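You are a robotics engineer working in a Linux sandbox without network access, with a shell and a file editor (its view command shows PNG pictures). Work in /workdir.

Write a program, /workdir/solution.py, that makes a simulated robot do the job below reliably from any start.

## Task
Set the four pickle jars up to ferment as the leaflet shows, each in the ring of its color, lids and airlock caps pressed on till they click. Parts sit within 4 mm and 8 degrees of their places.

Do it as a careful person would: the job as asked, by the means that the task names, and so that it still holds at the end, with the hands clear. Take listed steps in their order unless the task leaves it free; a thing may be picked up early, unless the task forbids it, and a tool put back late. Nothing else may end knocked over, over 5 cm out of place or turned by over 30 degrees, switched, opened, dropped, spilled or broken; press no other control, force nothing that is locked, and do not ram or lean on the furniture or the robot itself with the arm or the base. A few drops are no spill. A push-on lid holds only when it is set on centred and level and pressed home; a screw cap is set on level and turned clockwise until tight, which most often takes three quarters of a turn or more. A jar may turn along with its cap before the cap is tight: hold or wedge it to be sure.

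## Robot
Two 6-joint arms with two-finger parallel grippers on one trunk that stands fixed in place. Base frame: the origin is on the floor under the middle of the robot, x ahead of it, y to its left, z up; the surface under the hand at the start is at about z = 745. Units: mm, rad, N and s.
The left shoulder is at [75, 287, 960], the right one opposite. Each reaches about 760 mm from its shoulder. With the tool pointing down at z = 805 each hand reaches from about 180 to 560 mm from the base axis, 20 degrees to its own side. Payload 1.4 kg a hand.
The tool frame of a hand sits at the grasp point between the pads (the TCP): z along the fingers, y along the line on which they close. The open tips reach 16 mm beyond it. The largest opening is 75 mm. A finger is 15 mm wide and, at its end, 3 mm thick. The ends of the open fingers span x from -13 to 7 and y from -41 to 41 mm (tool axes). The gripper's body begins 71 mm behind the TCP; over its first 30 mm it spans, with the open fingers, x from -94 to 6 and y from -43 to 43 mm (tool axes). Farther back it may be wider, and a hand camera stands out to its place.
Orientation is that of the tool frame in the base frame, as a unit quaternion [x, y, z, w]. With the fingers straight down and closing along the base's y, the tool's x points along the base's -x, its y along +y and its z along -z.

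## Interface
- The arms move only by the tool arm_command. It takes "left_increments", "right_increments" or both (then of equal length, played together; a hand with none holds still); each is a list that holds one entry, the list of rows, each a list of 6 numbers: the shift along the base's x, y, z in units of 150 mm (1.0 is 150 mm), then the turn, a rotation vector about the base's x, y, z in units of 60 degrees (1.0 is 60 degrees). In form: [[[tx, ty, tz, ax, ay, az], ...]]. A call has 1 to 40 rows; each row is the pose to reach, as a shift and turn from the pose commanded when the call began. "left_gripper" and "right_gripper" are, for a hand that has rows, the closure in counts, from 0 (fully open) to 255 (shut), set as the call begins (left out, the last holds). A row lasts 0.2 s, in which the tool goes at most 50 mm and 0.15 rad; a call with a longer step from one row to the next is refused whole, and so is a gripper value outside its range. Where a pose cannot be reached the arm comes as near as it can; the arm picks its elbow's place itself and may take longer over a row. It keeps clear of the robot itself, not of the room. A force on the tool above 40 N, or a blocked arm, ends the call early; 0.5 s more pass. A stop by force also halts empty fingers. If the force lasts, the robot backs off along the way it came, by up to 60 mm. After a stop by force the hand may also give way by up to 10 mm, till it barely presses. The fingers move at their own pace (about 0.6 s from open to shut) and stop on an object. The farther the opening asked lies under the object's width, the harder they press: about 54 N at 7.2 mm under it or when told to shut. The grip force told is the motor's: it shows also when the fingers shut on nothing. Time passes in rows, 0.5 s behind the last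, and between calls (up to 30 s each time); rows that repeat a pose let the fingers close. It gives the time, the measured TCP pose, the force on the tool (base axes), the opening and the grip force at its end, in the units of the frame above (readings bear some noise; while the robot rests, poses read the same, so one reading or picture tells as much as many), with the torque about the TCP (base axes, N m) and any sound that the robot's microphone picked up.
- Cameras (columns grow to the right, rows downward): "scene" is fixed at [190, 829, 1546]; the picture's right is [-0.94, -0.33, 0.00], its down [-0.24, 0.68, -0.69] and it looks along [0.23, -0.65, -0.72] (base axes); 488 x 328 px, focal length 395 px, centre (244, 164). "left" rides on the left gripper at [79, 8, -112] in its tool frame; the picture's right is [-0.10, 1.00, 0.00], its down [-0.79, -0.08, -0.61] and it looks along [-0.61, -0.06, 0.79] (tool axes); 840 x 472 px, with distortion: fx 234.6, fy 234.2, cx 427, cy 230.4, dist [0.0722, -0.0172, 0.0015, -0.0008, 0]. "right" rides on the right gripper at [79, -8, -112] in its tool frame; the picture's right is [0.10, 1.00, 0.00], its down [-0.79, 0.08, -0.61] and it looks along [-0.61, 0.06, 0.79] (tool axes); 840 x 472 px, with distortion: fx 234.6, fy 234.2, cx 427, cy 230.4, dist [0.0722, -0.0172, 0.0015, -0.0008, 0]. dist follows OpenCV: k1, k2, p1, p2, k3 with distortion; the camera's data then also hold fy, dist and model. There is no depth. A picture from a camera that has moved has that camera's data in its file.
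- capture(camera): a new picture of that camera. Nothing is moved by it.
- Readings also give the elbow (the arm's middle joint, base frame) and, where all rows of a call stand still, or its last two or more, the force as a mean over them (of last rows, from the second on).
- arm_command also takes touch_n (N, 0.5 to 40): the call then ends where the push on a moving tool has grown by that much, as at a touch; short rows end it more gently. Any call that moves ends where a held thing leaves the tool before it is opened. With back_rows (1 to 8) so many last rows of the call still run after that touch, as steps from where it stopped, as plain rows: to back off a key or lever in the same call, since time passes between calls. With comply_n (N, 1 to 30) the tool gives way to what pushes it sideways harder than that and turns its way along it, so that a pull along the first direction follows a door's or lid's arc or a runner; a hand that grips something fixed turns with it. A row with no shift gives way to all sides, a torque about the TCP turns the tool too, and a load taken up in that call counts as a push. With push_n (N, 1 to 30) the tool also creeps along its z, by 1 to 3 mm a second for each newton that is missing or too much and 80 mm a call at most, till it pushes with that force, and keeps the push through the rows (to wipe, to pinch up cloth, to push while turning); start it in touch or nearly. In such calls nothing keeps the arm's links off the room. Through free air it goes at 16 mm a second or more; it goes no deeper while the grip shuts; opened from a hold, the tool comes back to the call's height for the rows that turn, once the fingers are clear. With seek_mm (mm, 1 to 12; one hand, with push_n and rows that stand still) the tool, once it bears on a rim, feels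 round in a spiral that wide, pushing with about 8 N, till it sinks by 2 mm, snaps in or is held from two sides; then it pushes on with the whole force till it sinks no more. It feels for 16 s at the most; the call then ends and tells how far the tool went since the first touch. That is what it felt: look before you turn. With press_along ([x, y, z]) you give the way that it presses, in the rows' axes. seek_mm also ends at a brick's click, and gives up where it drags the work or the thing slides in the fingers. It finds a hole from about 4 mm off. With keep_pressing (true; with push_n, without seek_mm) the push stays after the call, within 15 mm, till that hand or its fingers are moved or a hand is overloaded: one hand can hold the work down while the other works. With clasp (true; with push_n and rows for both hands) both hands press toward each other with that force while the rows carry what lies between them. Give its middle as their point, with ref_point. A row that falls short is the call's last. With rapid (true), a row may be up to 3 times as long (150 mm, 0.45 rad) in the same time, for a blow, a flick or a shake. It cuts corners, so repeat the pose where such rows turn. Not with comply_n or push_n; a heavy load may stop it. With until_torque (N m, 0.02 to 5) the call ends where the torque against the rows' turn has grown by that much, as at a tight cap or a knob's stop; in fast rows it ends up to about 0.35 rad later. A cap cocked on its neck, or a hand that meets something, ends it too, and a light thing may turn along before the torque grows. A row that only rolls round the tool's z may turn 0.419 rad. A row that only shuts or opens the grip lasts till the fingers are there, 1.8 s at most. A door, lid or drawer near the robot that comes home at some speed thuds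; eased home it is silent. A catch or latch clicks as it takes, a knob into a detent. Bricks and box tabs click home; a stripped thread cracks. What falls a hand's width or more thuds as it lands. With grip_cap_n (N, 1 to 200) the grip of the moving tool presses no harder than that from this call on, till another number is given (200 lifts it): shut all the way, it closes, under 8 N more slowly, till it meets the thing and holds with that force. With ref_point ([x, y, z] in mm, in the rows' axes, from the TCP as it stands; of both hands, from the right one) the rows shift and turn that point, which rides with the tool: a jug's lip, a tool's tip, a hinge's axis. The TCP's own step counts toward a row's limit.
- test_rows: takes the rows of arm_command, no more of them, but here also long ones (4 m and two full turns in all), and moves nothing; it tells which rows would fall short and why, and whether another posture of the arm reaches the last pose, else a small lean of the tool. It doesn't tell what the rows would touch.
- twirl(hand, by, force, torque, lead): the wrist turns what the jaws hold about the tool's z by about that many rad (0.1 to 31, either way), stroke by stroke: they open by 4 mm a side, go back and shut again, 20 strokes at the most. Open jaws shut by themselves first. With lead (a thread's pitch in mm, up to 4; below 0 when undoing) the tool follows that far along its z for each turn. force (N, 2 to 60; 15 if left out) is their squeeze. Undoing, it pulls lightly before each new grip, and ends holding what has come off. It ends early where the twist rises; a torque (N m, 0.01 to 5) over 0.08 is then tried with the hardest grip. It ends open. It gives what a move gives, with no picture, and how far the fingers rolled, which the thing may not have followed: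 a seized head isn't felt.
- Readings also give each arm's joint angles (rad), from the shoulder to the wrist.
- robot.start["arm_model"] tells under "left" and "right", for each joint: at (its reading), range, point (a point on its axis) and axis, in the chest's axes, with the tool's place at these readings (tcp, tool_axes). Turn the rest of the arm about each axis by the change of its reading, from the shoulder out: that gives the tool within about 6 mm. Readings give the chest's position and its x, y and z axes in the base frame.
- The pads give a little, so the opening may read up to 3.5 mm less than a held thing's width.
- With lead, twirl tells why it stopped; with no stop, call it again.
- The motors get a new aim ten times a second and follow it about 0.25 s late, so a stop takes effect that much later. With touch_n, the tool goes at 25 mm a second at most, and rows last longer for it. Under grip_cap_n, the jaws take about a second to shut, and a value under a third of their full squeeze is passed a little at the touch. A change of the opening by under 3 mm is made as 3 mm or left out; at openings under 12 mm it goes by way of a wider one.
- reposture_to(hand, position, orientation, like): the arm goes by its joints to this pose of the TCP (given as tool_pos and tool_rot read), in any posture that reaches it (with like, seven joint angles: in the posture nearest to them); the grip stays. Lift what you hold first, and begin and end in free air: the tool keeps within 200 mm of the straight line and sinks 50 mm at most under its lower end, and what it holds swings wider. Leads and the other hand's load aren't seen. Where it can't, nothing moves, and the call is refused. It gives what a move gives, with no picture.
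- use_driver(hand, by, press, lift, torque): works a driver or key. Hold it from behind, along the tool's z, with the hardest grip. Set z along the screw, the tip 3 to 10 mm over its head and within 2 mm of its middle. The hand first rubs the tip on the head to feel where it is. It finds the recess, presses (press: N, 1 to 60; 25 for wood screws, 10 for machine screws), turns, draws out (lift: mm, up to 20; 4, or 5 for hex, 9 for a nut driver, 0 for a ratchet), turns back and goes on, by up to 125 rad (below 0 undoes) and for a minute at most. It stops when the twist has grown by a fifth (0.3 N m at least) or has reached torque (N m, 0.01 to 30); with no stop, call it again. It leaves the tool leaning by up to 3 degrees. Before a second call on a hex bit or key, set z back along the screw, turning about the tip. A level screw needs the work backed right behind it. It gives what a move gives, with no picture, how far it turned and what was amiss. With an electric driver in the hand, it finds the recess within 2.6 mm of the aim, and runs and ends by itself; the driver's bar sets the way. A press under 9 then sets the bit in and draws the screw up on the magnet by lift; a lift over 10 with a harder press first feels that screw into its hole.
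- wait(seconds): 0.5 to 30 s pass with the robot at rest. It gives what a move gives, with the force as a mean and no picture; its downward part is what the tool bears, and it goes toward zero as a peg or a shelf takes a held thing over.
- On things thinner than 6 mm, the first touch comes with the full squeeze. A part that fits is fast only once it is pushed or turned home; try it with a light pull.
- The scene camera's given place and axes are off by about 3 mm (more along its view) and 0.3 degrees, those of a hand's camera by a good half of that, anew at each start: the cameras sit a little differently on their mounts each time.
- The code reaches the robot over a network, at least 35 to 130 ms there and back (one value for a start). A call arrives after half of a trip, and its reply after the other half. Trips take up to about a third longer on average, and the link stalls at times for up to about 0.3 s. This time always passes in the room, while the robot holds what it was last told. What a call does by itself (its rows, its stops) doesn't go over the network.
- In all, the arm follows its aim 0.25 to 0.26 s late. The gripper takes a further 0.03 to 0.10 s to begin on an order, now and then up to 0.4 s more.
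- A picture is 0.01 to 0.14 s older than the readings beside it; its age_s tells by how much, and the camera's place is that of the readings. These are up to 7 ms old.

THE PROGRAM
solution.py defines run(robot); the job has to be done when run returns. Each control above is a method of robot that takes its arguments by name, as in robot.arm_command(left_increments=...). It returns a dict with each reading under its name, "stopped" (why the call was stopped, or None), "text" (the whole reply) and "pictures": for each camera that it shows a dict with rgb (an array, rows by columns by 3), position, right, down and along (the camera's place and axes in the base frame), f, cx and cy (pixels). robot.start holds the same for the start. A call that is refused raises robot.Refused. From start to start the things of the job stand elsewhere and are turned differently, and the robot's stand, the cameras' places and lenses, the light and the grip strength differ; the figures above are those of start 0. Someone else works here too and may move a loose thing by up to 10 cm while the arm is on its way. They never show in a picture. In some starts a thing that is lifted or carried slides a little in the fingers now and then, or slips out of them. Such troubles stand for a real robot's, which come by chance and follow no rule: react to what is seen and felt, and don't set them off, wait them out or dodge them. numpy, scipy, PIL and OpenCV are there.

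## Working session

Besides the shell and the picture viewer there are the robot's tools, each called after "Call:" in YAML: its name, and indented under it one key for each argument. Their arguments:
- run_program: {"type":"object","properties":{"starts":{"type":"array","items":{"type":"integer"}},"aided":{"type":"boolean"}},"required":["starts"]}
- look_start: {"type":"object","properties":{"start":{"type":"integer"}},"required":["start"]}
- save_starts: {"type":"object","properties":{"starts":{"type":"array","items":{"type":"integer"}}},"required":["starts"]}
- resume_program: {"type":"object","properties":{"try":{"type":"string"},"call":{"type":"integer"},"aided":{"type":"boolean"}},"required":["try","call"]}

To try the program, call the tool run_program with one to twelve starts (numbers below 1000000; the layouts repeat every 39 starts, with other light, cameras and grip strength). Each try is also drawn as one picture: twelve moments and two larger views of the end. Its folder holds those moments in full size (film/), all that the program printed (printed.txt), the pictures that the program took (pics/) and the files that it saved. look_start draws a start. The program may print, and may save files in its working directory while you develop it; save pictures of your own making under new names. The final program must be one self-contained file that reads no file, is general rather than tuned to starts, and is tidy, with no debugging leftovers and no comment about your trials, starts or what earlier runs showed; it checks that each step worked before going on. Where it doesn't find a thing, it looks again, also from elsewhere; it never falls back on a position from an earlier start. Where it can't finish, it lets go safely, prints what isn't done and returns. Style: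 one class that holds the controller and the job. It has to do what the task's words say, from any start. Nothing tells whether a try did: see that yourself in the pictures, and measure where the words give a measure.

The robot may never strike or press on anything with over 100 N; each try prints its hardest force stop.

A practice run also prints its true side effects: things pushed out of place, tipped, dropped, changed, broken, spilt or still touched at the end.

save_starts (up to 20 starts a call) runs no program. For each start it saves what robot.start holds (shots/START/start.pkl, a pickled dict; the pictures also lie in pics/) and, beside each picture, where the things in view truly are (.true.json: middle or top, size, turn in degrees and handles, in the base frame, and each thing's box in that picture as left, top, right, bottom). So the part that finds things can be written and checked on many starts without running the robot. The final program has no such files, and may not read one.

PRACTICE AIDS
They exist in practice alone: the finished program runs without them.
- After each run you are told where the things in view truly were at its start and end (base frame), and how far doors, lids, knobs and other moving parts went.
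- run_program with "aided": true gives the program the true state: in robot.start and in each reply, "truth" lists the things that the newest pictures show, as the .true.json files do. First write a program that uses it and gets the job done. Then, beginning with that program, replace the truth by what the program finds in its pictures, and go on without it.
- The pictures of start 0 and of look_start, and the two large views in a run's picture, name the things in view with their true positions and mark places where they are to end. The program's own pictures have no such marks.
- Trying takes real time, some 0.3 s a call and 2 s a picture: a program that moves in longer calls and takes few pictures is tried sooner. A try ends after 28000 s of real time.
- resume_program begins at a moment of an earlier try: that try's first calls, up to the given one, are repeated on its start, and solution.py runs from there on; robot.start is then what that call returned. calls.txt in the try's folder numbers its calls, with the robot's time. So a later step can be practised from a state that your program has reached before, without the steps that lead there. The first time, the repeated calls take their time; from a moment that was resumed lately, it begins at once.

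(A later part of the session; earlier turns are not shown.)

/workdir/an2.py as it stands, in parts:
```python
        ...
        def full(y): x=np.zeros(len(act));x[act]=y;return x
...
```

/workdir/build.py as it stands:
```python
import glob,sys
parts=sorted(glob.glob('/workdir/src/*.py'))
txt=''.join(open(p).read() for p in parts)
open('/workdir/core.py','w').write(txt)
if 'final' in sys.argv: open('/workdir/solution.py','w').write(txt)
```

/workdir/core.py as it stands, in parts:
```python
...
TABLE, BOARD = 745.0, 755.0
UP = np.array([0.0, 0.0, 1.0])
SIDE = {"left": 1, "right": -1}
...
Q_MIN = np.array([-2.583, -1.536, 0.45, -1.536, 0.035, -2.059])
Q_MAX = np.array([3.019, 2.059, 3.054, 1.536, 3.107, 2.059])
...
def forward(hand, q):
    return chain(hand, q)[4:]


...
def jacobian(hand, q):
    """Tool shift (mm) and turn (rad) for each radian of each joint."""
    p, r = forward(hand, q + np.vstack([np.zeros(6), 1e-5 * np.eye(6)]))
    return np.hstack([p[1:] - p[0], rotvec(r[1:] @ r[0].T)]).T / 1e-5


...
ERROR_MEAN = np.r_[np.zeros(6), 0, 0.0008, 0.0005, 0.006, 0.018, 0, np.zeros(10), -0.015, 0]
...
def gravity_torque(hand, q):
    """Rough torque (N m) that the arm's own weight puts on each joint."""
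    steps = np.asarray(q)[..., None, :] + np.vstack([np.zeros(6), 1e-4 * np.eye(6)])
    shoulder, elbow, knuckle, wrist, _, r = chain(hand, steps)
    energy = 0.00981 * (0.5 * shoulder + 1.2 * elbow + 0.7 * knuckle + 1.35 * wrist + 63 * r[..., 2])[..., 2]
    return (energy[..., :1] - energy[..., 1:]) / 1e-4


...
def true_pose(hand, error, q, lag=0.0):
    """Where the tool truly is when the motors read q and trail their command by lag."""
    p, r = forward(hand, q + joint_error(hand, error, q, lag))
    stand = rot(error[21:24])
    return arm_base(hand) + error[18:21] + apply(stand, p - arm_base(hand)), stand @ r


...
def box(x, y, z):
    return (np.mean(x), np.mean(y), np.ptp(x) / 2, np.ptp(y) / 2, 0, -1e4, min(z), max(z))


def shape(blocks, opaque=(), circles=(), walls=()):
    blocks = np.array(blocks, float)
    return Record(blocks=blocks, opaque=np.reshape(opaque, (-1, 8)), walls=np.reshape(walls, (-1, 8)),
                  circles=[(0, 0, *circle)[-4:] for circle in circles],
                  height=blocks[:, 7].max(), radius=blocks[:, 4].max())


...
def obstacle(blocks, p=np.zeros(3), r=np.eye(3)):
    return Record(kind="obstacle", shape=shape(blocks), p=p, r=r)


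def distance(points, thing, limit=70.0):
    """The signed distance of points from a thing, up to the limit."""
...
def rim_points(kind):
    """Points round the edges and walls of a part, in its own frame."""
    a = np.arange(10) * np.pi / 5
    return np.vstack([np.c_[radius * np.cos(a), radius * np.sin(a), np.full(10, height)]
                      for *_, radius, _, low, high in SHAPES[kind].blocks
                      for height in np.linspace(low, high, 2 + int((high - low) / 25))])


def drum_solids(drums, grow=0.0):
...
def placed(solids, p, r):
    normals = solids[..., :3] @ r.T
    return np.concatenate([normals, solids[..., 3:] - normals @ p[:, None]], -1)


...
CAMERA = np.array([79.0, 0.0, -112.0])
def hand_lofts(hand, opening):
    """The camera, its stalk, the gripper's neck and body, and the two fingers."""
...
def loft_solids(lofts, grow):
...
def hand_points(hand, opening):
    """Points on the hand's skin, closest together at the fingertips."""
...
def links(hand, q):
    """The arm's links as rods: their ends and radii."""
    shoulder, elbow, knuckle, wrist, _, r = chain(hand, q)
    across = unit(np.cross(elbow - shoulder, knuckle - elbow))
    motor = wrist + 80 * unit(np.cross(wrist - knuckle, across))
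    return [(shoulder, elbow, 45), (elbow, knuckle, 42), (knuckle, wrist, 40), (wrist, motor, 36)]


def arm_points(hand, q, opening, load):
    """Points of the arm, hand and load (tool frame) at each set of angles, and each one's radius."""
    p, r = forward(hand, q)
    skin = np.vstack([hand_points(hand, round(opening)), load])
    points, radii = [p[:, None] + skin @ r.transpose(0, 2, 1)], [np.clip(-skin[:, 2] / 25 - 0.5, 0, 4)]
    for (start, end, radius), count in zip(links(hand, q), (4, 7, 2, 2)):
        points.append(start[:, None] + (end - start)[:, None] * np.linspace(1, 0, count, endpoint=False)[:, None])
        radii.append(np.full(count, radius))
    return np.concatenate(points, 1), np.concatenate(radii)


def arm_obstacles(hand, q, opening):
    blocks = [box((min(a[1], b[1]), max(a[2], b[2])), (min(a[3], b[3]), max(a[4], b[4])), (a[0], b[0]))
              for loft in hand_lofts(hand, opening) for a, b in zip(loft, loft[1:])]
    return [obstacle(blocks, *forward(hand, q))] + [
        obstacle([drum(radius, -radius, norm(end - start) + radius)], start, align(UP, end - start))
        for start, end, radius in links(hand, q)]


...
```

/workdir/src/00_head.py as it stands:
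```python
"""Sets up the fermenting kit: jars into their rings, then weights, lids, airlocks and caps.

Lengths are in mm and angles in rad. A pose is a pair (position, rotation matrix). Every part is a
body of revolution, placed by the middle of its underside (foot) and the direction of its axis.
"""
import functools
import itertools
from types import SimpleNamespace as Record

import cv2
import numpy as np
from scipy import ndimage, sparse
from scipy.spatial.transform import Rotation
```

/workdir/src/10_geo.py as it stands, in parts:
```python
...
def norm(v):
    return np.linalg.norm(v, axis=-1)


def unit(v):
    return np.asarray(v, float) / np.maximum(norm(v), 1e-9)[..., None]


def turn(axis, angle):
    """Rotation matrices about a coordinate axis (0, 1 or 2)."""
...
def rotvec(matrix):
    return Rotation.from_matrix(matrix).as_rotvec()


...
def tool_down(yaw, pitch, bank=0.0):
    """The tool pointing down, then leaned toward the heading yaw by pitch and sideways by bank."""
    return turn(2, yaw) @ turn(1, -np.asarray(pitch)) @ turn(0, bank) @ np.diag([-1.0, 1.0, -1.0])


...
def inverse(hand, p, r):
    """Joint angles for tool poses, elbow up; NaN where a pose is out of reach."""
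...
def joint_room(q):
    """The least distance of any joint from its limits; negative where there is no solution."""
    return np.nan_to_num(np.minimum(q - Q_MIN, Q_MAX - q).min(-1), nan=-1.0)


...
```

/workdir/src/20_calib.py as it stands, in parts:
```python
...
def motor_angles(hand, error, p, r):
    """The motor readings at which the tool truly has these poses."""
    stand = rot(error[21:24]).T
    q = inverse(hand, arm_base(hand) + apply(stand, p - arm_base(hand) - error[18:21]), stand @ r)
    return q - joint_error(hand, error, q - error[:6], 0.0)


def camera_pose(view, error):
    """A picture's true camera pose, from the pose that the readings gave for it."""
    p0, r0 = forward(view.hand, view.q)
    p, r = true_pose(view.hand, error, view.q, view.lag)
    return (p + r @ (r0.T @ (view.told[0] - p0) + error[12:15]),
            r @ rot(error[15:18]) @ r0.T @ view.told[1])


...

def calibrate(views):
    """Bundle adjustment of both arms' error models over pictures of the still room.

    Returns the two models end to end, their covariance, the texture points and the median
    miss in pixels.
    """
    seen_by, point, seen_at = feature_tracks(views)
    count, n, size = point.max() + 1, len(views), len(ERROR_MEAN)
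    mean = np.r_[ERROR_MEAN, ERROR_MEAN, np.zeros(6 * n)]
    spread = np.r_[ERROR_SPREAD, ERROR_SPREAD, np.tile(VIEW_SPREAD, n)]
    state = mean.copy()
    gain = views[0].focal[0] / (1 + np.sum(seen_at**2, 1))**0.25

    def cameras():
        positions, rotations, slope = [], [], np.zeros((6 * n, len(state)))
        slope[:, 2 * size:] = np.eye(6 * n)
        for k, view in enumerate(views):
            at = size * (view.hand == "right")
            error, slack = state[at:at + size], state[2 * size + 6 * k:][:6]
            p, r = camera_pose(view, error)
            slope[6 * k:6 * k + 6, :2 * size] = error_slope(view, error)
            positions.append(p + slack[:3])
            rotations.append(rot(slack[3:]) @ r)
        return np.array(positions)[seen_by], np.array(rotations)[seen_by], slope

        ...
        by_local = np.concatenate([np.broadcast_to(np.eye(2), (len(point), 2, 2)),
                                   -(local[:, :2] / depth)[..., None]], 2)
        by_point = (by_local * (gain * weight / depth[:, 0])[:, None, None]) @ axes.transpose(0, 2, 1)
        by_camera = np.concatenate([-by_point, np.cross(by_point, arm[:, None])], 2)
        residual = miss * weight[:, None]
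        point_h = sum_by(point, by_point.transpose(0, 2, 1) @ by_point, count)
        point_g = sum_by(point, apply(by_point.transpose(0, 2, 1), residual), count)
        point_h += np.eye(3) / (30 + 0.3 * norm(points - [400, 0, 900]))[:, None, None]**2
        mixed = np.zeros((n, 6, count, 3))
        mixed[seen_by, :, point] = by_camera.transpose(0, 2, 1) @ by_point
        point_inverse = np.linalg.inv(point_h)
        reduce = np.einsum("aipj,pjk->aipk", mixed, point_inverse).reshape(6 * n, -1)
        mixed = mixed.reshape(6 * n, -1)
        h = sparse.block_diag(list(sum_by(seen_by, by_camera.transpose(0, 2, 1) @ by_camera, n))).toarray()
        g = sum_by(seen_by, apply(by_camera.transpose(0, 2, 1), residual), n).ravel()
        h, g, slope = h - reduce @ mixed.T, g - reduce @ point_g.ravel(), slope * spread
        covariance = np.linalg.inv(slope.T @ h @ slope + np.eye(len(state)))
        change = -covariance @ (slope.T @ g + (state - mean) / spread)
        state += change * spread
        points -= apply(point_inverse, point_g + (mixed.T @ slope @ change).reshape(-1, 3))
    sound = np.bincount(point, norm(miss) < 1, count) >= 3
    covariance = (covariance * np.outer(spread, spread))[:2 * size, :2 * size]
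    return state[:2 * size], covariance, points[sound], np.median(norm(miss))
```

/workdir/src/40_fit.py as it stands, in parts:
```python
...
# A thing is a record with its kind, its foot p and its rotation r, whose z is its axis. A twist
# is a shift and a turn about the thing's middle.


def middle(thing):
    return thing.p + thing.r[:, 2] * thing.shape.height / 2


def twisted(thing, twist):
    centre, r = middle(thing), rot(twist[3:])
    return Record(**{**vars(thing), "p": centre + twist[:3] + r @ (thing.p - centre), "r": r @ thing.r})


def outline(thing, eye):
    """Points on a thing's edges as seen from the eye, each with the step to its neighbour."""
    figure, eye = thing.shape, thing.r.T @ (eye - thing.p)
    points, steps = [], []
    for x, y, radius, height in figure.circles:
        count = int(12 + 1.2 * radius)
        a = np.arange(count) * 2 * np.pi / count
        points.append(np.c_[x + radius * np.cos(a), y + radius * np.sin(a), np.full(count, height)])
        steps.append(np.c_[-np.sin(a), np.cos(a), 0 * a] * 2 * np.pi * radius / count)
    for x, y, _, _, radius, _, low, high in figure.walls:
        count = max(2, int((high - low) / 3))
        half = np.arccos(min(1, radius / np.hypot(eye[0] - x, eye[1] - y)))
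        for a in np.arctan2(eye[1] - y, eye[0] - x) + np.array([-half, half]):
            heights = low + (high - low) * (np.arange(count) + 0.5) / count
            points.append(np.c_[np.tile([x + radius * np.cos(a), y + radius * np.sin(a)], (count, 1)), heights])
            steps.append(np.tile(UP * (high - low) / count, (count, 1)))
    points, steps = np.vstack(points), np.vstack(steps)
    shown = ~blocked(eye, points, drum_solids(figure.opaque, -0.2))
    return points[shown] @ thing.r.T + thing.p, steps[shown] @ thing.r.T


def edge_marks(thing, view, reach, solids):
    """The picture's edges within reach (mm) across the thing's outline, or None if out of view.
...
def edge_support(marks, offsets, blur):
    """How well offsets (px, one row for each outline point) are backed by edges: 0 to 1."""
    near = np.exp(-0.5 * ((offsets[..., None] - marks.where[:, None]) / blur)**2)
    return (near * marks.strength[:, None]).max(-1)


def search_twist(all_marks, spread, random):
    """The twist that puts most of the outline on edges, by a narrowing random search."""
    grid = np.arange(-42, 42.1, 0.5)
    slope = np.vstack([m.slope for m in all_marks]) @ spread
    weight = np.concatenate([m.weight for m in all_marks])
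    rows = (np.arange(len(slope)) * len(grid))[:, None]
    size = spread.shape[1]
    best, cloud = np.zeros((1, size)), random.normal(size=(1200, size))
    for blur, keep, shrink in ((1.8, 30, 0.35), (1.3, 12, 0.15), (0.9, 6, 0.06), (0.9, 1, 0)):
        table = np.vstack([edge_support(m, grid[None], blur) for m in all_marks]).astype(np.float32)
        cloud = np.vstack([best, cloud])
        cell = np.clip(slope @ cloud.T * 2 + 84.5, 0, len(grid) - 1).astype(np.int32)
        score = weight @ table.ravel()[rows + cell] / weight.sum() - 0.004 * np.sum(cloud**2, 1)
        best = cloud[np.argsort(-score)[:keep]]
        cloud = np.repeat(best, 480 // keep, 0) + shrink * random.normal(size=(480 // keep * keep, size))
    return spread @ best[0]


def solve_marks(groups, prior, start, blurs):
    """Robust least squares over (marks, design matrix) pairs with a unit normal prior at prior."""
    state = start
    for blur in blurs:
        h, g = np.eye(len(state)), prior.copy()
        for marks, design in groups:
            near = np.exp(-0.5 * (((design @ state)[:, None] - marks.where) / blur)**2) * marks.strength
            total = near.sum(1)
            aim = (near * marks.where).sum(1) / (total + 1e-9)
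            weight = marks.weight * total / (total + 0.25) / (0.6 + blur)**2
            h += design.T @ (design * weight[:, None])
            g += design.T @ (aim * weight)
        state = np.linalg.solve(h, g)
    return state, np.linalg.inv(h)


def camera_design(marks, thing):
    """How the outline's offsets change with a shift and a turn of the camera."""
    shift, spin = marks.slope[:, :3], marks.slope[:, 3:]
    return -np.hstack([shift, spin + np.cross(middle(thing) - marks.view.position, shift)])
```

View /workdir/v/a.png

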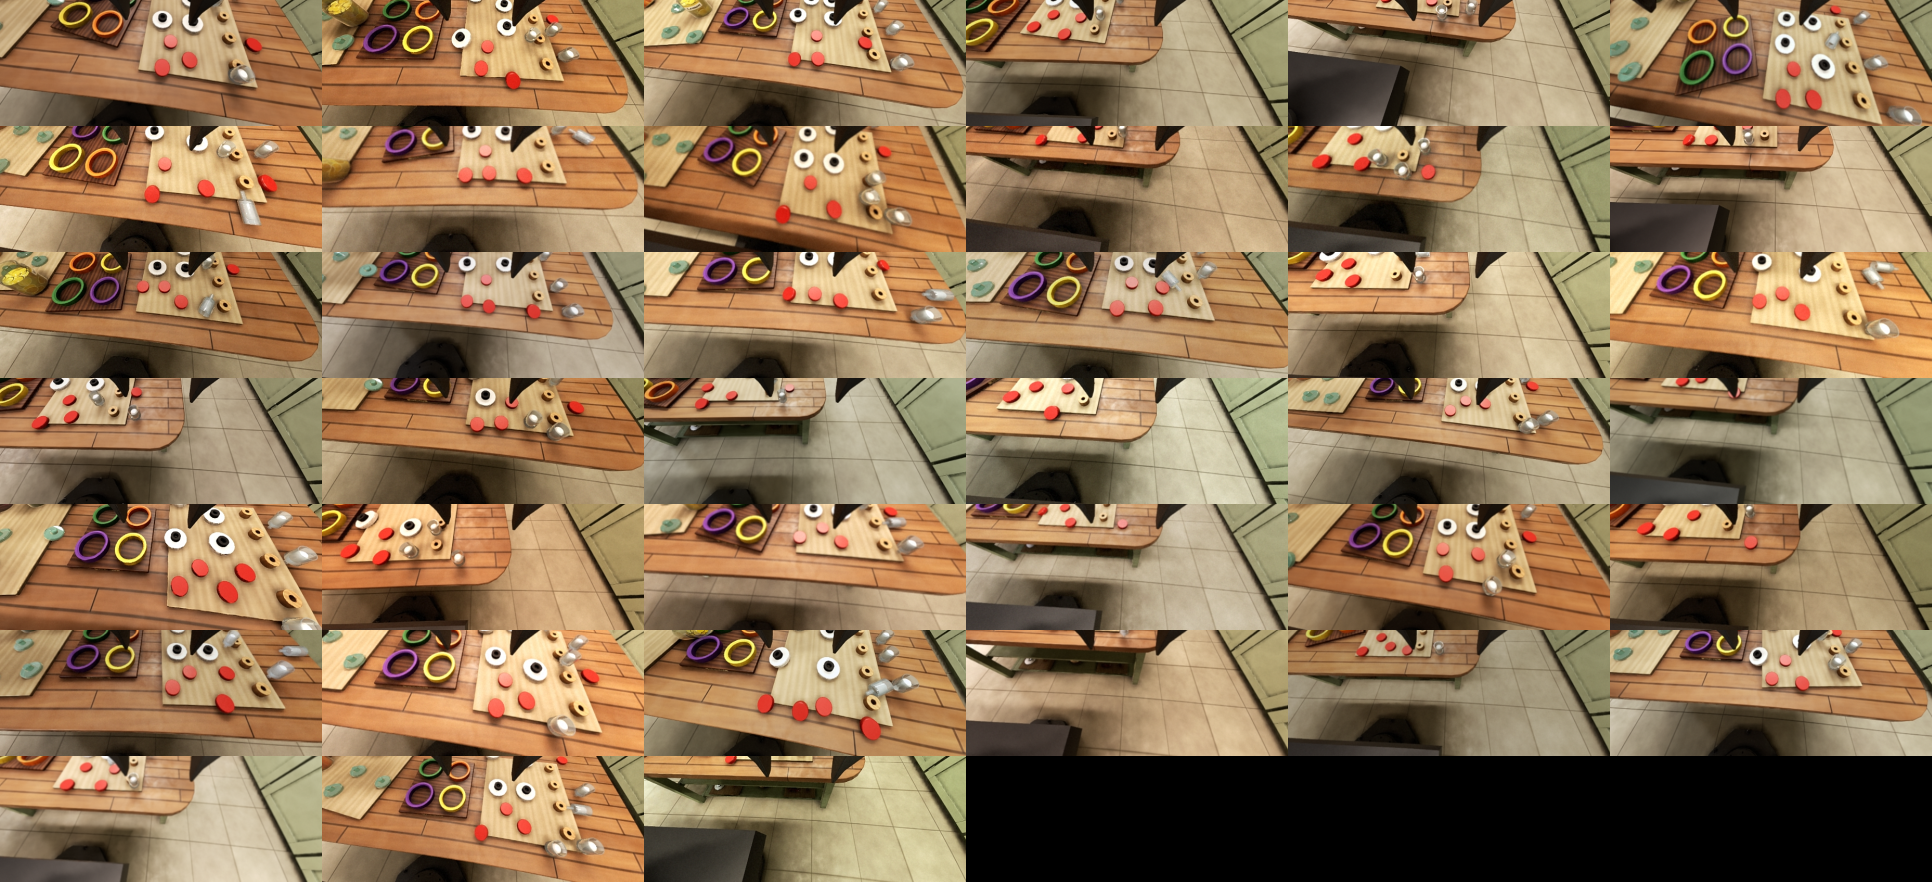

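```bash
cd /workdir && python3 - <<'E'
s=open('src/40_fit.py').read()
i=s.index('def solve_marks')
s=s[:i]+'''def camera_design(marks, thing):
    """How the outline's offsets change with a shift and a turn of the camera."""
    shift, spin = marks.slope[:, :3], marks.slope[:, 3:]
    return -np.hstack([shift, spin + np.cross(middle(thing) - marks.view.position, shift)])


def all_marks(thing, views, reach, others):
    """The edges near a thing's outline in each view that shows it past the hands and other things."""
    cover = [placed(drum_solids(other.shape.opaque), other.p, other.r) for other in others]
    marks = [edge_marks(thing, view, reach, np.concatenate([view.hands, *cover])) for view in views]
    return [m for m in marks if m is not None]


def support(marks):
    """The share of an outline that lies on edges, and how much outline there is."""
    total = sum(m.weight.sum() for m in marks)
    return sum(m.weight @ edge_support(m, np.zeros((1, 1)), 0.9)[:, 0] for m in marks) / (total + 1), total


def spread_of(thing, shift, lift, tilt):
    """Twists for a unit normal: shifts sideways and up (mm), and tilts or a caddy's turn (rad)."""
    turns = thing.r[:, 2:] if thing.kind == "caddy" else thing.r[:, :2]
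    return linalg.block_diag(np.diag([shift, shift, lift]), tilt * turns)


def search(thing, views, spread, others):
    """The thing moved, within about twice the spread, to where its outline fits best."""
    reach = 2.5 * (np.abs(spread[:3]).max() + np.abs(spread[3:]).max() * thing.shape.height / 2)
    marks = all_marks(thing, views, reach, others)
    return twisted(thing, search_twist(marks, spread, np.random.default_rng(0))) if marks else thing


def adjust(things, spreads, views, others, priors=None):
    """Robust least squares on the poses of things and the slack of the views, in place.

    Each thing is drawn to its prior pose within its spread. Returns each one's support.
    """
    first = np.cumsum([6 * len(views)] + [spread.shape[1] for spread in spreads])
    prior, groups = np.zeros(first[-1]), []
    for thing, spread, at, old in zip(things, spreads, first, priors or things):
        back = np.r_[middle(old) - middle(thing), rotvec(old.r @ thing.r.T)]
        prior[at:at + spread.shape[1]] = np.linalg.lstsq(spread, back)[0]
        for marks in all_marks(thing, views, 2, [t for t in others + things if t is not thing]):
            slack = 6 * next(k for k, view in enumerate(views) if view is marks.view)
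            groups.append((marks, np.r_[slack:slack + 6, at:at + spread.shape[1]],
                           np.hstack([camera_design(marks, thing) * VIEW_SLACK, marks.slope @ spread])))
    state = np.zeros(len(prior))
    for blur in (1.5, 1.2, 1.0, 0.8, 0.7, 0.7):
        h, g = np.eye(len(state)), prior.copy()
        for marks, index, design in groups:
            near = np.exp(-0.5 * (((design @ state[index])[:, None] - marks.where) / blur)**2) * marks.strength
            total = near.sum(1)
            weight = marks.weight * total / (total + 0.25) / (0.6 + blur)**2
            h[np.ix_(index, index)] += design.T @ (design * weight[:, None])
            g[index] += design.T @ (weight * (near * marks.where).sum(1) / (total + 1e-9))
        state = np.linalg.solve(h, g)
    for view, slack in zip(views, state[:first[0]].reshape(-1, 6) * VIEW_SLACK):
        view.position, view.rotation = view.position + slack[:3], rot(slack[3:]) @ view.rotation
    for thing, spread, at in zip(things, spreads, first):
        move_to(thing, twisted(thing, spread @ state[at:at + spread.shape[1]]))
    return [support(all_marks(thing, views, 1, [t for t in others + things if t is not thing])) for thing in things]


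'''
s=s.replace('''def middle(thing):''','''VIEW_SLACK = np.array([0.6] * 3 + [0.003] * 3)


def middle(thing):''')
s=s.replace('''def outline(thing, eye):''','''def move_to(thing, pose):
    thing.p, thing.r = pose.p, pose.r


def outline(thing, eye):''')
s=s.replace("def search_twist(all_marks,","def search_twist(marks,").replace("for m in all_marks]","for m in marks]")
s=s.replace("shift and a turn about the thing's middle.\n\n\n","shift and a turn about the thing's middle.\n\n")
open('src/40_fit.py','w').write(s)
s=open('src/00_head.py').read()
s=s.replace("from scipy import ndimage, sparse","from scipy import linalg, ndimage, sparse")
open('src/00_head.py','w').write(s)
s=open('src/20_calib.py').read()
s=s.replace('''        mixed = np.zeros((n, 6, count, 3))''','''        if step >= 6:
            height = points[:, 2] - TABLE
            if step == 6:
                on_table = table_points(points)
            level = on_table / (1 + (height / scale)**2) / 4
            point_h[:, 2, 2] += level
            point_g[:, 2] += level * height
        mixed = np.zeros((n, 6, count, 3))''')
s=s.replace('''def calibrate(views):''','''def table_points(points):
    """Which texture points lie on the lowest well-filled level plane near the table's height."""
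    slopes = np.arange(-0.03, 0.031, 0.002)
    planes = np.array(list(itertools.product(slopes, slopes[8:-8])))
    heights = points[:, 2] - TABLE - planes @ (points[:, :2] - [450, 0]).T
    levels = np.arange(-15, 15.0)
    filled = np.array([np.exp(-0.5 * ((heights - level) / 1.2)**2).sum(1) for level in np.arange(-15, 25.0)])
    level, plane = np.unravel_index(np.argmax(filled[:-10] + 0.5 * filled[10:]), (len(levels), len(planes)))
    return np.abs(heights[plane] - levels[level]) < 2.5


def calibrate(views):''')
s=s.replace("    covariance = (covariance * np.outer(spread, spread))[:2 * size, :2 * size]\n    return state[:2 * size], covariance, points[sound], np.median(norm(miss))",
"    for view, slack in zip(views, state[2 * size:].reshape(-1, 6)):\n        p, r = camera_pose(view, errors[view.hand])\n        view.position, view.rotation = p + slack[:3], rot(slack[3:]) @ r\n    return errors, points[sound], np.median(norm(miss))")
s=s.replace('''    state = mean.copy()
''','''    state = mean.copy()
    errors = {"left": state[:size], "right": state[size:2 * size]}
''')
s=s.replace('''            at = size * (view.hand == "right")
            error, slack = state[at:at + size], state[2 * size + 6 * k:][:6]
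''','''            error, slack = errors[view.hand], state[2 * size + 6 * k:][:6]
''')
s=s.replace('''        covariance = np.linalg.inv(slope.T @ h @ slope + np.eye(len(state)))
        change = -covariance @ (slope.T @ g + (state - mean) / spread)
''','''        change = -np.linalg.solve(slope.T @ h @ slope + np.eye(len(state)), slope.T @ g + (state - mean) / spread)
''')
s=s.replace('''    Returns the two models end to end, their covariance, the texture points and the median
    miss in pixels.
''','''    Corrects the views, and returns the models, the texture points and the median miss in pixels.
''')
open('src/20_calib.py','w').write(s)
E
cat > src/60_plan.py <<'E'
# ---------------------------------------------------------------------------------- planning
# A grip is the tool's pose in the frame of the part that it holds, with the width held. A hold is
# a height on the part's axis, how far along the fingers the axis passes, the width and a cost.

HOLDS = {
    "jar": [(62, -2, 60, 0), (72, -2, 60, 0.3), (50, 4, 60, 0.6)],
    "weight": [(19, 10, 16, 0), (22, 11, 16, 0.2)],
    "lid": [(20.5, 10, 25, 0), (22, 11, 25, 0.3)],
    "airlock": [(40, 5, 30, 0), (40, 10, 30, 0.2)],
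    "cap": [(7, 11, 36, 0), (8.5, 11, 36, 0.3)],
}
SPINS = turn(2, np.radians(np.arange(0, 360, 10)))
NO_LOAD = np.zeros((0, 3))


def grips(kind):
    result = []
    for (height, depth, width, cost), lean in itertools.product(HOLDS[kind], np.radians(np.r_[5:70:8, 75, 90])):
        r = tool_down(0, lean)
        result.append(Record(p=UP * height - r[:, 2] * depth, r=r, width=width, cost=cost + 1.5 * abs(lean - 0.25)))
    return result


def load_of(part, grip):
    """A held part's rim points in the tool frame."""
    return (rim_points(part.kind) - grip.p) @ grip.r


def way_in(r):
    """The direction from which a hand comes down on a part: up, but in the plane of its fingers."""
    return unit(UP - r[..., 1] * r[..., 2, 1:2])


def clearance(hand, q, opening, obstacles, load=NO_LOAD, limit=25.0):
    """How far an arm at each set of angles stays from the obstacles, up to the limit."""
    points, radii = arm_points(hand, q, opening, load)
    thin, gap = radii < 10, np.full(len(q), limit)
    for chosen, reach in ((thin, limit + 4), (~thin, limit + 45)):
        flat = points[:, chosen].reshape(-1, 3)
        for thing in obstacles[0 if chosen is thin else None:]:
            gap = np.minimum(gap, (distance(flat, thing, reach).reshape(len(q), -1) - radii[chosen]).min(1))
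    return gap


def posture_cost(q):
    return (6 * np.maximum(0.3 - joint_room(q), 0) + 0.25 * (q[..., 4] - np.pi / 2)**2 + 0.25 * q[..., 5]**2)


def stance(hand, error, part, grip, opening, grounds, obstacles):
    """The best way round to have this grip on a part: the tool's pose and a cost, or None."""
    p, r = part.p + (part.r @ SPINS) @ grip.p, part.r @ SPINS @ grip.r
    lifts = np.array([0.0, 15.0, 45.0])[:, None, None]
    q = motor_angles(hand, error, p + lifts * way_in(r), np.broadcast_to(r, (3,) + r.shape))
    chosen = np.flatnonzero(joint_room(q).min(0) > 0.07)
    if len(chosen):
        q = inverse(hand, p + lifts * way_in(r), np.broadcast_to(r, (3,) + r.shape))
        chosen = chosen[joint_room(q[:, chosen]).min(0) > -0.2]
    if len(chosen):
        chosen = chosen[clearance(hand, q[0, chosen], opening, grounds, limit=2.0) > 0.8]
    if not len(chosen):
        return None
    gap = clearance(hand, q[:, chosen].reshape(-1, 6), opening, obstacles, limit=14.0).reshape(3, -1).min(0)
    cost = posture_cost(q[0, chosen]) + 5 * (1 - gap / 14)**3
    best = np.argmin(np.where(gap > 1, cost, np.inf))
    return Record(p=p[chosen[best]], r=r[chosen[best]], cost=cost[best], gap=gap[best]) if gap[best] > 1 else None


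E
echo
```

```text
(no output)
```

```bash
cd /workdir && python3 - <<'E'
s=open('src/60_plan.py').read()
i=s.index('def clearance')
s=s[:i]+'''def clearance(arm, q, opening, obstacles, load=NO_LOAD, limit=25.0):
    """How far an arm at each set of motor angles stays from the obstacles, up to the limit."""
    points, radii = arm_points(arm, q, opening, load)
    gap = np.full(len(q), limit)
    for chosen in (radii < 10, radii >= 10):
        flat, reach = points[:, chosen].reshape(-1, 3), limit + radii[chosen].max()
        low, high = flat.min(0) - reach, flat.max(0) + reach
        for thing in obstacles:
            if norm(np.clip(thing.p, low, high) - thing.p) < thing.shape.extent:
                gap = np.minimum(gap, (distance(flat, thing, reach).reshape(len(q), -1) - radii[chosen]).min(1))
    return gap


def posture_cost(q):
    return 6 * np.maximum(0.3 - joint_room(q), 0) + 0.25 * (q[..., 4] - np.pi / 2)**2 + 0.25 * q[..., 5]**2


def stance(arm, part, grip, opening, grounds, obstacles):
    """The best way round to have this grip on a part: the tool's pose and a cost, or None."""
    p, r = part.p + part.r @ SPINS @ grip.p, part.r @ SPINS @ grip.r
    q = motor_angles(arm.hand, arm.error, p + np.array([0, 15, 45])[:, None, None] * way_in(r), np.stack([r] * 3))
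    chosen = np.flatnonzero(joint_room(q).min(0) > 0.07)
    if len(chosen):
        chosen = chosen[clearance(arm, q[0, chosen], opening, grounds, limit=2.0) > 0.8]
    if not len(chosen):
        return None
    gap = clearance(arm, q[:, chosen].reshape(-1, 6), opening, obstacles, limit=14.0).reshape(3, -1).min(0)
    cost = np.where(gap > 1, posture_cost(q[0, chosen]) + 5 * (1 - gap / 14)**3, np.inf)
    best = np.argmin(cost)
    return Record(p=p[chosen[best]], r=r[chosen[best]], cost=cost[best], gap=gap[best]) if gap[best] > 1 else None


def resample(hand, path, step):
    """Points along a path of motor angles, about a step (mm) apart, and the way covered at each."""
    share = np.linspace(0, 1, 12, endpoint=False)[:, None]
    q = np.vstack([a + share * (b - a) for a, b in zip(path, path[1:])] + [path[-1]])
    way = np.r_[0, np.cumsum(strides(hand, q) + 1e-6)]
    even = np.linspace(0, way[-1], 2 + int(way[-1] / step))
    return np.array([np.interp(even, way, column) for column in q.T]).T, even


def strides(hand, q):
    """The length of each step of the tool, a turn counting as much as it does toward a row's limit."""
    p, r = forward(hand, q)
    return np.maximum(norm(np.diff(p, axis=0)), 333 * norm(rotvec(r[1:] @ r[:-1].transpose(0, 2, 1))))


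def route(arm, start, goal, opening, obstacles, load):
    """The shortest of some paths of motor angles that stays clear of the obstacles, or None."""
    def raised(q, by):
        return np.clip(q + by * np.array([0, -1, 0, 1, 0, 0]), Q_MIN + 0.05, Q_MAX - 0.05)

    rises, random = (0, 0.07, 0.15, 0.25, 0.4, 0.6), np.random.default_rng(0)
    paths = [[start, raised(start, a), raised(goal, b), goal] for a in rises for b in rises]
    paths += [[start, raised(start, a), REST + random.normal(0, 0.3, 6) * [1.5, 1, 1, 1, 1, 1], raised(goal, b), goal]
              for a, b in random.choice(rises, (60, 2))]
    tracks = [(path, *resample(arm.hand, path, 14)) for path in paths if joint_room(np.array(path[2])) > 0]
    ends = clearance(arm, np.array([start, goal]), opening, obstacles, load) - 1
    best, least = None, -12.0
    for path, q, way in sorted(tracks, key=lambda track: track[2][-1]):
        needed = np.minimum(np.minimum(ends[0] + 0.3 * way, ends[1] + 0.3 * (way[-1] - way)), 24)
        spare = (clearance(arm, q, opening, obstacles, load) - needed).min()
        if spare >= 0:
            return path
        if spare > least:
            best, least = path, spare
    return best


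def viewpoints(arm, target, ranges):
    """Motor angles at which the hand's camera sees the target clear of its fingers, and its places."""
    grid = np.array(list(itertools.product(np.radians(np.arange(-130, 131, 13)), np.radians([12, 30, 48, 66]),
                                           np.radians([-35, 0, 35]), ranges)))
    heading, pitch, aside, away = grid.T
    r = tool_down(heading, pitch)
    sight = r @ turn(1, -0.3) @ turn(0, aside)[..., 2:]
    eye = target - away[:, None] * sight[..., 0]
    q = motor_angles(arm.hand, arm.error, eye - r @ CAMERA, r)
    keep = joint_room(q) > 0.1
    return q[keep], eye[keep]


'''
s=s.replace("NO_LOAD = np.zeros((0, 3))\n","NO_LOAD = np.zeros((0, 3))\nREST = np.array([0.0, -0.05, 1.45, 1.1, np.pi / 2, 0.0])\n")
open('src/60_plan.py','w').write(s)
s=open('src/30_shapes.py').read()
s=s.replace('''def arm_points(hand, q, opening, load):''','''def arm_points(arm, q, opening, load):''').replace('''    p, r = forward(hand, q)
    skin = np.vstack([hand_points(hand, round(opening)), load])''','''    p, r = true_pose(arm.hand, arm.error, q)
    skin = np.vstack([hand_points(arm.hand, round(opening)), load])''').replace("zip(links(hand, q), (4, 7, 2, 2))","zip(links(arm.hand, q), (4, 7, 2, 2))")
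s=s.replace('''def arm_obstacles(hand, q, opening):''','''def arm_obstacles(arm, q, opening):''').replace("for loft in hand_lofts(hand, opening) for a, b","for loft in hand_lofts(arm.hand, opening) for a, b").replace("*forward(hand, q))] + [","*true_pose(arm.hand, arm.error, q))] + [").replace("for start, end, radius in links(hand, q)]","for start, end, radius in links(arm.hand, q)]")
s=s.replace('''                  height=blocks[:, 7].max(), radius=blocks[:, 4].max())''','''                  height=blocks[:, 7].max(), radius=blocks[:, 4].max(),
                  extent=norm(np.c_[np.abs(blocks[:, :2]) + blocks[:, 2:4] + blocks[:, 4:5],
                                    np.abs(blocks[:, 6:]).max(1)]).max())''')
open('src/30_shapes.py','w').write(s)
E
cat > src/70_control.py <<'E'
# ------------------------------------------------------------------------ controller and job

FRICTION = np.array([0.009, 0.011, 0.015, 0.016, 0.015, 0.013])
FRICTION_BY_LOAD = np.array([0, 0.002, 0, 0, 0, 0])
STIFFNESS = np.array([80.0, 80.0, 80.0, 10.0, 10.0, 10.0])
RUN_UP = np.array([0.01, 0.012, 0.012, 0.02, 0.025, 0.025])
WEIGHTS = {"jar": 2.0, "weight": 0.4, "lid": 0.15, "airlock": 0.1, "cap": 0.05}
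WIDEST = 75.0
STAND = obstacle([box((-80, 165), (-450, 450), (830, 892))])
TABLE_TOP = obstacle([box((150, 1100), (-900, 900), (TABLE - 100, TABLE))])


class Setback(Exception):
    """A step did not work out."""


class Fermenter:
    """Drives the two arms, keeps track of the kit and puts it together."""

    def __init__(self, robot):
        self.robot = robot
        self.reading = robot.start
        self.sounds = []
        self.arms = [Record(hand=hand, error=ERROR_MEAN, trim=np.zeros(6), part=None, grip=None) for hand in SIDE]
        for arm in self.arms:
            arm.aim = self.angles(arm)
        self.things, self.grounds, self.fixtures = [], [TABLE_TOP], []

    # ---- readings

    def other(self, arm):
        return self.arms[arm is self.arms[0]]

    def angles(self, arm):
        """The motor readings, made finer with the tool's reading."""
        q = np.delete(self.reading[arm.hand + "_joint angles"], 2)
        miss = self.reading[arm.hand + "_tool_pos"] - forward(arm.hand, q)[0]
        slope = jacobian(arm.hand, q)[:3]
        return q + slope.T @ np.linalg.solve(slope @ slope.T + 2500 * np.eye(3), miss)

    def opening(self, arm):
        return self.reading[arm.hand + "_grip_width"]

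    def tool(self, arm):
        q = self.angles(arm)
        return true_pose(arm.hand, arm.error, q, arm.aim - q)

    def obstacles(self, arm):
        """All that an arm has to keep off, except for the table and the boards."""
        other = self.other(arm)
        return ([thing for thing in self.things if thing is not arm.part] + self.fixtures
                + arm_obstacles(other, self.angles(other), self.opening(other)))

    def capture(self, arm):
        picture = self.robot.capture(camera=arm.hand)["pictures"][arm.hand]
        axes = np.array([picture["right"], picture["down"], picture["along"]]).T
        q = self.angles(arm)
        view = Record(hand=arm.hand, q=q, lag=arm.aim - q, rgb=picture["rgb"], dist=np.array(picture["dist"]),
                      told=(np.array(picture["position"]), Rotation.from_matrix(axes).as_matrix()),
                      focal=np.array([picture["f"], picture["fy"]]), centre=np.array([picture["cx"], picture["cy"]]),
                      smooth=cv2.GaussianBlur(picture["rgb"].astype(np.float32), (0, 0), 0.6), edge_level=5.0)
        view.position, view.rotation = camera_pose(view, arm.error)
        view.hands = np.concatenate([
            placed(loft_solids(hand_lofts(each.hand, self.opening(each))[2 * (each is arm):], 1.5), *self.tool(each))
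            for each in self.arms])
        return view

    # ---- moving

    def send(self, arm, aims, opening=None, **options):
        """Runs an arm's command through these motor angles."""
        rows = [arm.aim]
        for aim in aims:
            count = 1
            while strides(arm.hand, np.linspace(rows[-1], aim, count + 1)).max() > 48:
                count += 1
            rows += list(np.linspace(rows[-1], aim, count + 1)[1:])
        if opening is not None:
            options[arm.hand + "_gripper"] = round(255 * (1 - np.clip(opening / WIDEST, 0, 1)))
        for first in range(1, len(rows), 40):
            p, r = forward(arm.hand, np.array(rows[first - 1:first + 40]))
            options[arm.hand + "_increments"] = [
                np.hstack([(p[1:] - p[0]) / 150, rotvec(r[1:] @ r[0].T) / (np.pi / 3)]).tolist()]
            self.reading = self.robot.arm_command(**options)
            arm.aim = rows[first:first + 40][-1]
            if self.reading["stopped"]:
                raise Setback(self.reading["stopped"])

    def friction(self, arm, q):
        return FRICTION + FRICTION_BY_LOAD * np.abs(gravity_torque(arm.hand, q))

    def give(self, arm, q, force):
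        """How far the command has to lead the joints for the tool to exert this force."""
        return jacobian(arm.hand, q)[:3].T @ force / 1000 / STIFFNESS

    def bearing(self, arm, q):
        return self.give(arm, q, UP * WEIGHTS[arm.part.kind]) if arm.part else 0.0

    def drive(self, arm, path, stride=40, opening=None):
        """Follows a path of motor angles, easing in and out, with the command ahead of the friction."""
        q, way = resample(arm.hand, path, 2)
        time = np.linspace(0, 1, 4 + int(1.25 * way[-1] / stride))
        q = q[np.rint((0.5 * time + 0.5 * time**2 * (3 - 2 * time)) * (len(q) - 1)).astype(int)]
        lead = self.friction(arm, q[1:]) * np.tanh(np.diff(q, axis=0) / 0.002)
        self.send(arm, q[1:] + lead + self.bearing(arm, q[-1]), opening)

    def travel(self, arm, goal, opening=None):
        """Goes through free air to these motor angles."""
        load = load_of(arm.part, arm.grip) if arm.part else NO_LOAD
        obstacles = self.obstacles(arm) + self.grounds
        path = route(arm, self.angles(arm), goal, max(opening or 0, self.opening(arm)), obstacles, load)
        if path is None:
            raise Setback("no free way")
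        self.drive(arm, path, 30 if arm.part else 42, opening)

    def glide(self, arm, pose, top, stop):
        """Comes down toward a tool pose from top to stop (mm) along its way in.

        Every joint takes the same run-up each time, so that its friction repeats and the arm's
        trim can make up for it.
        """
        def line(heights):
            p = pose.p + np.array(heights)[:, None] * way_in(pose.r)
            return motor_angles(arm.hand, arm.error, p, np.stack([pose.r] * len(p)))

        change = np.subtract(*line([0, top]))
        sense = np.where(np.abs(change) > 0.008, np.sign(change), [1, -1, 1, 1, 1, 1])
        left = np.linspace(1, 0, 5 + int((top - stop) / 7))**1.4
        q = line(stop + (top - stop) * left)
        if not np.isfinite(q).all():
            raise Setback("out of reach")
        run_up = sense * np.maximum(RUN_UP - np.abs(change), 0) * np.clip(3 * left - 2, 0, 1)[:, None]
        friction, steady = self.friction(arm, q[-1]), self.bearing(arm, q[-1])
        here = self.angles(arm)
        rise = resample(arm.hand, [here, q[0] - run_up[0]], 14)[0]
        rise = rise[1:] + friction * np.tanh((rise[-1] - here) / 0.004) + steady
        self.send(arm, [*rise, rise[-1], *(q - run_up + sense * friction + steady + arm.trim)])
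        return q[-1] - motor_angles(arm.hand, arm.error, *self.tool(arm))

    def rise(self, arm, height, way=UP):
        """Goes straight up, or as far up as the arm reaches."""
        p, r = self.tool(arm)
        q = motor_angles(arm.hand, arm.error, p + np.linspace(0, height, 9)[:, None] * way, np.stack([r] * 9))
        self.drive(arm, [self.angles(arm), *q[1:][joint_room(q[1:]) > 0]], 14)

    def set_fingers(self, arm, opening, **options):
        self.send(arm, [arm.aim], opening, **options)
E
cat > src/99_run.py <<'E'


def run(robot):
    Fermenter(robot).run()
E
python3 build.py
cat > solution.py <<'E'
import sys; sys.path.insert(0,'/workdir')
from core import *
import pickle,time
np.set_printoptions(precision=1,suppress=True,linewidth=200)
SURVEY=[(290,170,990,-25,3,0),(420,130,965,-45,22,10),(470,210,965,10,40,-20),(480,330,955,-30,35,25),(470,450,965,20,25,-15),(390,520,955,-35,20,20),(290,450,980,50,0,0),(330,300,950,80,15,0),(400,260,950,-80,20,0)]
def run(robot):
    f=Fermenter(robot);V=[]
    f.fixtures=[STAND,obstacle([box((150,900),(-900,900),(700,880))])]
    for arm in f.arms:
        s=SIDE[arm.hand]
        for x,y,z,*a in SURVEY:
            a=np.radians(a)
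            f.travel(arm,inverse(arm.hand,np.array([x,s*y,z]),tool_down(s*a[0],a[1],s*a[2])))
            v=f.capture(arm);del v.smooth;V.append(v)
        f.travel(arm,REST)
    pickle.dump(V,open('views.pkl','wb'));pickle.dump(robot.start.get('truth'),open('truth.pkl','wb'))
E
python3 - <<'E'
import sys;sys.path.insert(0,'/workdir')
from solution import *
for x,y,z,*a in SURVEY:
    a=np.radians(a);q=inverse('left',np.array([x,y,z]),tool_down(*a));print(np.round(q,2).tolist(),joint_room(q))
print(forward('left',REST))
E
```

```text
[0.51, 0.09, 1.69, 1.32, 1.57, 0.07] 0.2206783851574068
[0.5, 0.26, 1.61, 0.86, 1.63, -0.27] 0.6770855136592939
[0.14, 0.08, 1.96, 0.35, 1.43, 0.24] 1.0966080523934432
[0.02, 0.11, 1.96, 0.35, 1.69, -0.41] 1.0947681450399862
[-0.46, 0.43, 1.4, 0.91, 1.27, -0.1] 0.625949405695961
[-0.56, 0.14, 1.82, 0.72, 1.41, -1.07] 0.8200511335617695
[-0.62, 0.17, 1.64, 1.33, 1.57, 0.25] 0.2049241368885839
[0.0, -0.02, 1.94, 1.17, 1.83, 1.39] 0.36267954513568745
[0.07, 0.23, 1.67, 1.15, 1.23, -1.31] 0.38161500707911955
(array([ 406.6,  300. , 1105.6]), array([[-0.8,  0. ,  0.6],
       [ 0. ,  1. ,  0. ],
       [-0.6,  0. , -0.8]]))
```

```bash
cd /workdir && sed -i 's/^SURVEY=.*/SURVEY=[(290,170,990,-25,3,0),(420,130,965,-45,22,10),(440,130,950,-75,48,0),(490,230,965,10,40,-20),(480,330,955,-30,35,25),(470,440,965,55,38,0),(420,500,955,-50,30,0),(290,450,980,50,0,0),(330,300,950,80,15,0),(400,260,950,-80,20,0)]/' solution.py && python3 - <<'E'
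import sys;sys.path.insert(0,'/workdir')
from solution import *
for x,y,z,*a in SURVEY:
    a=np.radians(a);q=inverse('left',np.array([x,y,z]),tool_down(*a));print(np.round(q,2).tolist(),joint_room(q))
E
```

```text
[0.51, 0.09, 1.69, 1.32, 1.57, 0.07] 0.2206783851574068
[0.5, 0.26, 1.61, 0.86, 1.63, -0.27] 0.6770855136592939
[0.22, 0.25, 1.79, 0.63, 0.85, -0.91] 0.8163440136755138
[0.07, 0.15, 1.88, 0.37, 1.39, 0.19] 1.170037189762395
[0.02, 0.11, 1.96, 0.35, 1.69, -0.41] 1.0947681450399862
[-0.22, 0.28, 1.64, 0.7, 2.0, 0.62] 0.8359221025995739
[-0.62, 0.51, 1.28, 1.3, 1.05, -1.48] 0.23200610457713844
[-0.62, 0.17, 1.64, 1.33, 1.57, 0.25] 0.2049241368885839
[0.0, -0.02, 1.94, 1.17, 1.83, 1.39] 0.36267954513568745
[0.07, 0.23, 1.67, 1.15, 1.23, -1.31] 0.38161500707911955
```

Call:
run_program:
  starts: [25,18,32]
  aided: true

```text
start 25: the program ran to its end; ended at 81 s after 42 calls; force stops 0; side effects: none; picture: runs/011_start25/film.png
truly, at the start (base frame, mm): fermenting caddy middle [440.0, 50.0, 762.0], turned -90.0 degrees; cucumber pickle jar middle [530.0, 365.0, 804.0], turned -64.0 degrees; pickling weight middle [389.0, 318.0, 768.0], turned 66.0 degrees; airlock middle [274.0, -402.0, 775.0], turned -16.0 degrees; carrot pickle jar middle [388.0, 430.0, 804.0], turned -29.0 degrees; pickling weight middle [386.0, 229.0, 768.0], turned 5.0 degrees; airlock middle [528.0, -381.0, 775.0], turned -1.0 degrees; cabbage pickle jar middle [512.0, 483.0, 804.0], turned 18.0 degrees; pickling weight middle [297.0, 363.0, 768.0], turned 75.0 degrees; airlock middle [354.0, -329.0, 785.0], turned -163.0 degrees; lemon pickle jar middle [555.0, 279.0, 804.0], turned -99.0 degrees; pickling weight middle [321.0, 288.0, 768.0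], turned 177.0 degrees; airlock middle [292.0, -281.0, 785.0], turned 9.0 degrees; fermenting lid middle [577.0, -143.0, 764.0], turned -153.0 degrees; airlock cap middle [306.0, -107.0, 761.0], turned 60.0 degrees; fermenting lid middle [510.0, -240.0, 768.0], turned -90.0 degrees
truly, at the end (base frame, mm): fermenting caddy middle [440.0, 50.0, 762.0], turned -90.0 degrees; cucumber pickle jar middle [530.0, 365.0, 804.0], turned -64.0 degrees; pickling weight middle [389.0, 318.0, 768.0], turned 66.0 degrees; carrot pickle jar middle [388.0, 430.0, 804.0], turned -29.0 degrees; pickling weight middle [386.0, 229.0, 768.0], turned 5.0 degrees; airlock middle [528.0, -381.0, 775.0], turned -1.0 degrees; cabbage pickle jar middle [512.0, 483.0, 804.0], turned 18.0 degrees; pickling weight middle [297.0, 363.0, 768.0], turned 75.0 degrees; airlock middle [354.0, -329.0, 785.0], turned -163.0 degrees; lemon pickle jar middle [555.0, 279.0, 804.0], turned -99.0 degrees; pickling weight middle [321.0, 288.0, 768.0], turned 177.0 degrees; airlock middle [292.0, -281.0, 785.0], turned 9.0 degrees; fermenting lid middle [577.0, -143.0, 764.0], turned -153.0 degrees; airlock cap middle [306.0, -107.0, 761.0], turned 60.0 degrees; fermenting lid middle [510.0, -240.0, 768.0], turned -90.0 degrees; airlock cap middle [355.0, -178.0, 761.0], turned -90.0 degrees

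start 18: the program ran to its end; ended at 81 s after 42 calls; force stops 0; side effects: none; picture: runs/011_start18/film.png
truly, at the start (base frame, mm): fermenting caddy middle [463.0, 120.0, 762.0], turned -83.0 degrees; cucumber pickle jar middle [582.0, 387.0, 804.0], turned -134.0 degrees; pickling weight middle [453.0, 412.0, 768.0], turned 117.0 degrees; airlock middle [627.0, -348.0, 775.0], turned 171.0 degrees; carrot pickle jar middle [479.0, 495.0, 804.0], turned -102.0 degrees; pickling weight middle [531.0, 289.0, 768.0], turned 179.0 degrees; airlock middle [516.0, -332.0, 775.0], turned 25.0 degrees; cabbage pickle jar middle [569.0, 500.0, 804.0], turned -82.0 degrees; pickling weight middle [353.0, 510.0, 768.0], turned 5.0 degrees; airlock middle [392.0, -237.0, 785.0], turned -63.0 degrees; lemon pickle jar middle [378.0, 328.0, 804.0], turned 14.0 degrees; pickling weight middle [348.0, 404.0, 768.0], turned 8.0 degrees; airlock middle [352.0, -354.0, 775.0], turned 24.0 degrees; fermenting lid middle [587.0, -98.0, 768.0], turned 25.0 degrees; airlock cap middle [331.0, -83.0, 761.0], turned -144.0 degrees; fermenting lid middle [560.0, -190.0, 768.0], turned -90.0 degrees
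truly, at the end (base frame, mm): fermenting caddy middle [463.0, 120.0, 762.0], turned -83.0 degrees; cucumber pickle jar middle [582.0, 387.0, 804.0], turned -134.0 degrees; pickling weight middle [453.0, 412.0, 768.0], turned 117.0 degrees; airlock middle [627.0, -348.0, 775.0], turned 171.0 degrees; carrot pickle jar middle [479.0, 495.0, 804.0], turned -102.0 degrees; pickling weight middle [531.0, 289.0, 768.0], turned 179.0 degrees; airlock middle [516.0, -332.0, 775.0], turned 25.0 degrees; cabbage pickle jar middle [569.0, 500.0, 804.0], turned -82.0 degrees; pickling weight middle [353.0, 510.0, 768.0], turned 5.0 degrees; airlock middle [392.0, -237.0, 785.0], turned -63.0 degrees; lemon pickle jar middle [378.0, 328.0, 804.0], turned 14.0 degrees; pickling weight middle [348.0, 404.0, 768.0], turned 8.0 degrees; airlock middle [352.0, -354.0, 775.0], turned 24.0 degrees; fermenting lid middle [587.0, -98.0, 768.0], turned 25.0 degrees; airlock cap middle [331.0, -83.0, 761.0], turned -144.0 degrees; fermenting lid middle [560.0, -190.0, 768.0], turned -90.0 degrees

start 32: the program ran to its end; ended at 80 s after 42 calls; force stops 0; side effects: none; picture: runs/011_start32/film.png
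truly, at the start (base frame, mm): fermenting caddy middle [485.0, 8.0, 762.0], turned -88.0 degrees; cucumber pickle jar middle [564.0, 299.0, 804.0], turned -86.0 degrees; pickling weight middle [405.0, 290.0, 768.0], turned -83.0 degrees; airlock middle [486.0, -440.0, 775.0], turned 26.0 degrees; carrot pickle jar middle [500.0, 433.0, 804.0], turned -171.0 degrees; pickling weight middle [318.0, 178.0, 764.0], turned 91.0 degrees; airlock middle [395.0, -401.0, 770.0], turned 31.0 degrees; cabbage pickle jar middle [588.0, 384.0, 804.0], turned -180.0 degrees; pickling weight middle [347.0, 422.0, 768.0], turned 84.0 degrees; airlock middle [413.0, -454.0, 775.0], turned 87.0 degrees; lemon pickle jar middle [483.0, 111.0, 792.0], turned -42.0 degrees; pickling weight middle [328.0, 330.0, 768.0], turned 116.0 degrees; airlock middle [546.0, -445.0, 775.0], turned 69.0 degrees; fermenting lid middle [581.0, -187.0, 768.0], turned -80.0 degrees; airlock cap middle [327.0, -151.0, 756.0], turned -94.0 degrees; fermenting lid middle [560.0, -290.0, 768.0], turned -90.0 degrees
truly, at the end (base frame, mm): fermenting caddy middle [485.0, 8.0, 762.0], turned -88.0 degrees; cucumber pickle jar middle [564.0, 299.0, 804.0], turned -86.0 degrees; pickling weight middle [405.0, 290.0, 768.0], turned -83.0 degrees; airlock middle [486.0, -440.0, 775.0], turned 26.0 degrees; carrot pickle jar middle [500.0, 433.0, 804.0], turned -171.0 degrees; pickling weight middle [318.0, 178.0, 764.0], turned 91.0 degrees; airlock middle [395.0, -401.0, 770.0], turned 31.0 degrees; cabbage pickle jar middle [588.0, 384.0, 804.0], turned -180.0 degrees; pickling weight middle [347.0, 422.0, 768.0], turned 84.0 degrees; airlock middle [413.0, -454.0, 775.0], turned 87.0 degrees; lemon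 pickle jar middle [483.0, 111.0, 792.0], turned -42.0 degrees; pickling weight middle [328.0, 330.0, 768.0], turned 116.0 degrees; airlock middle [546.0, -445.0, 775.0], turned 69.0 degrees; fermenting lid middle [581.0, -187.0, 768.0], turned -80.0 degrees; airlock cap middle [327.0, -151.0, 756.0], turned -94.0 degrees; fermenting lid middle [560.0, -290.0, 768.0], turned -90.0 degrees
```

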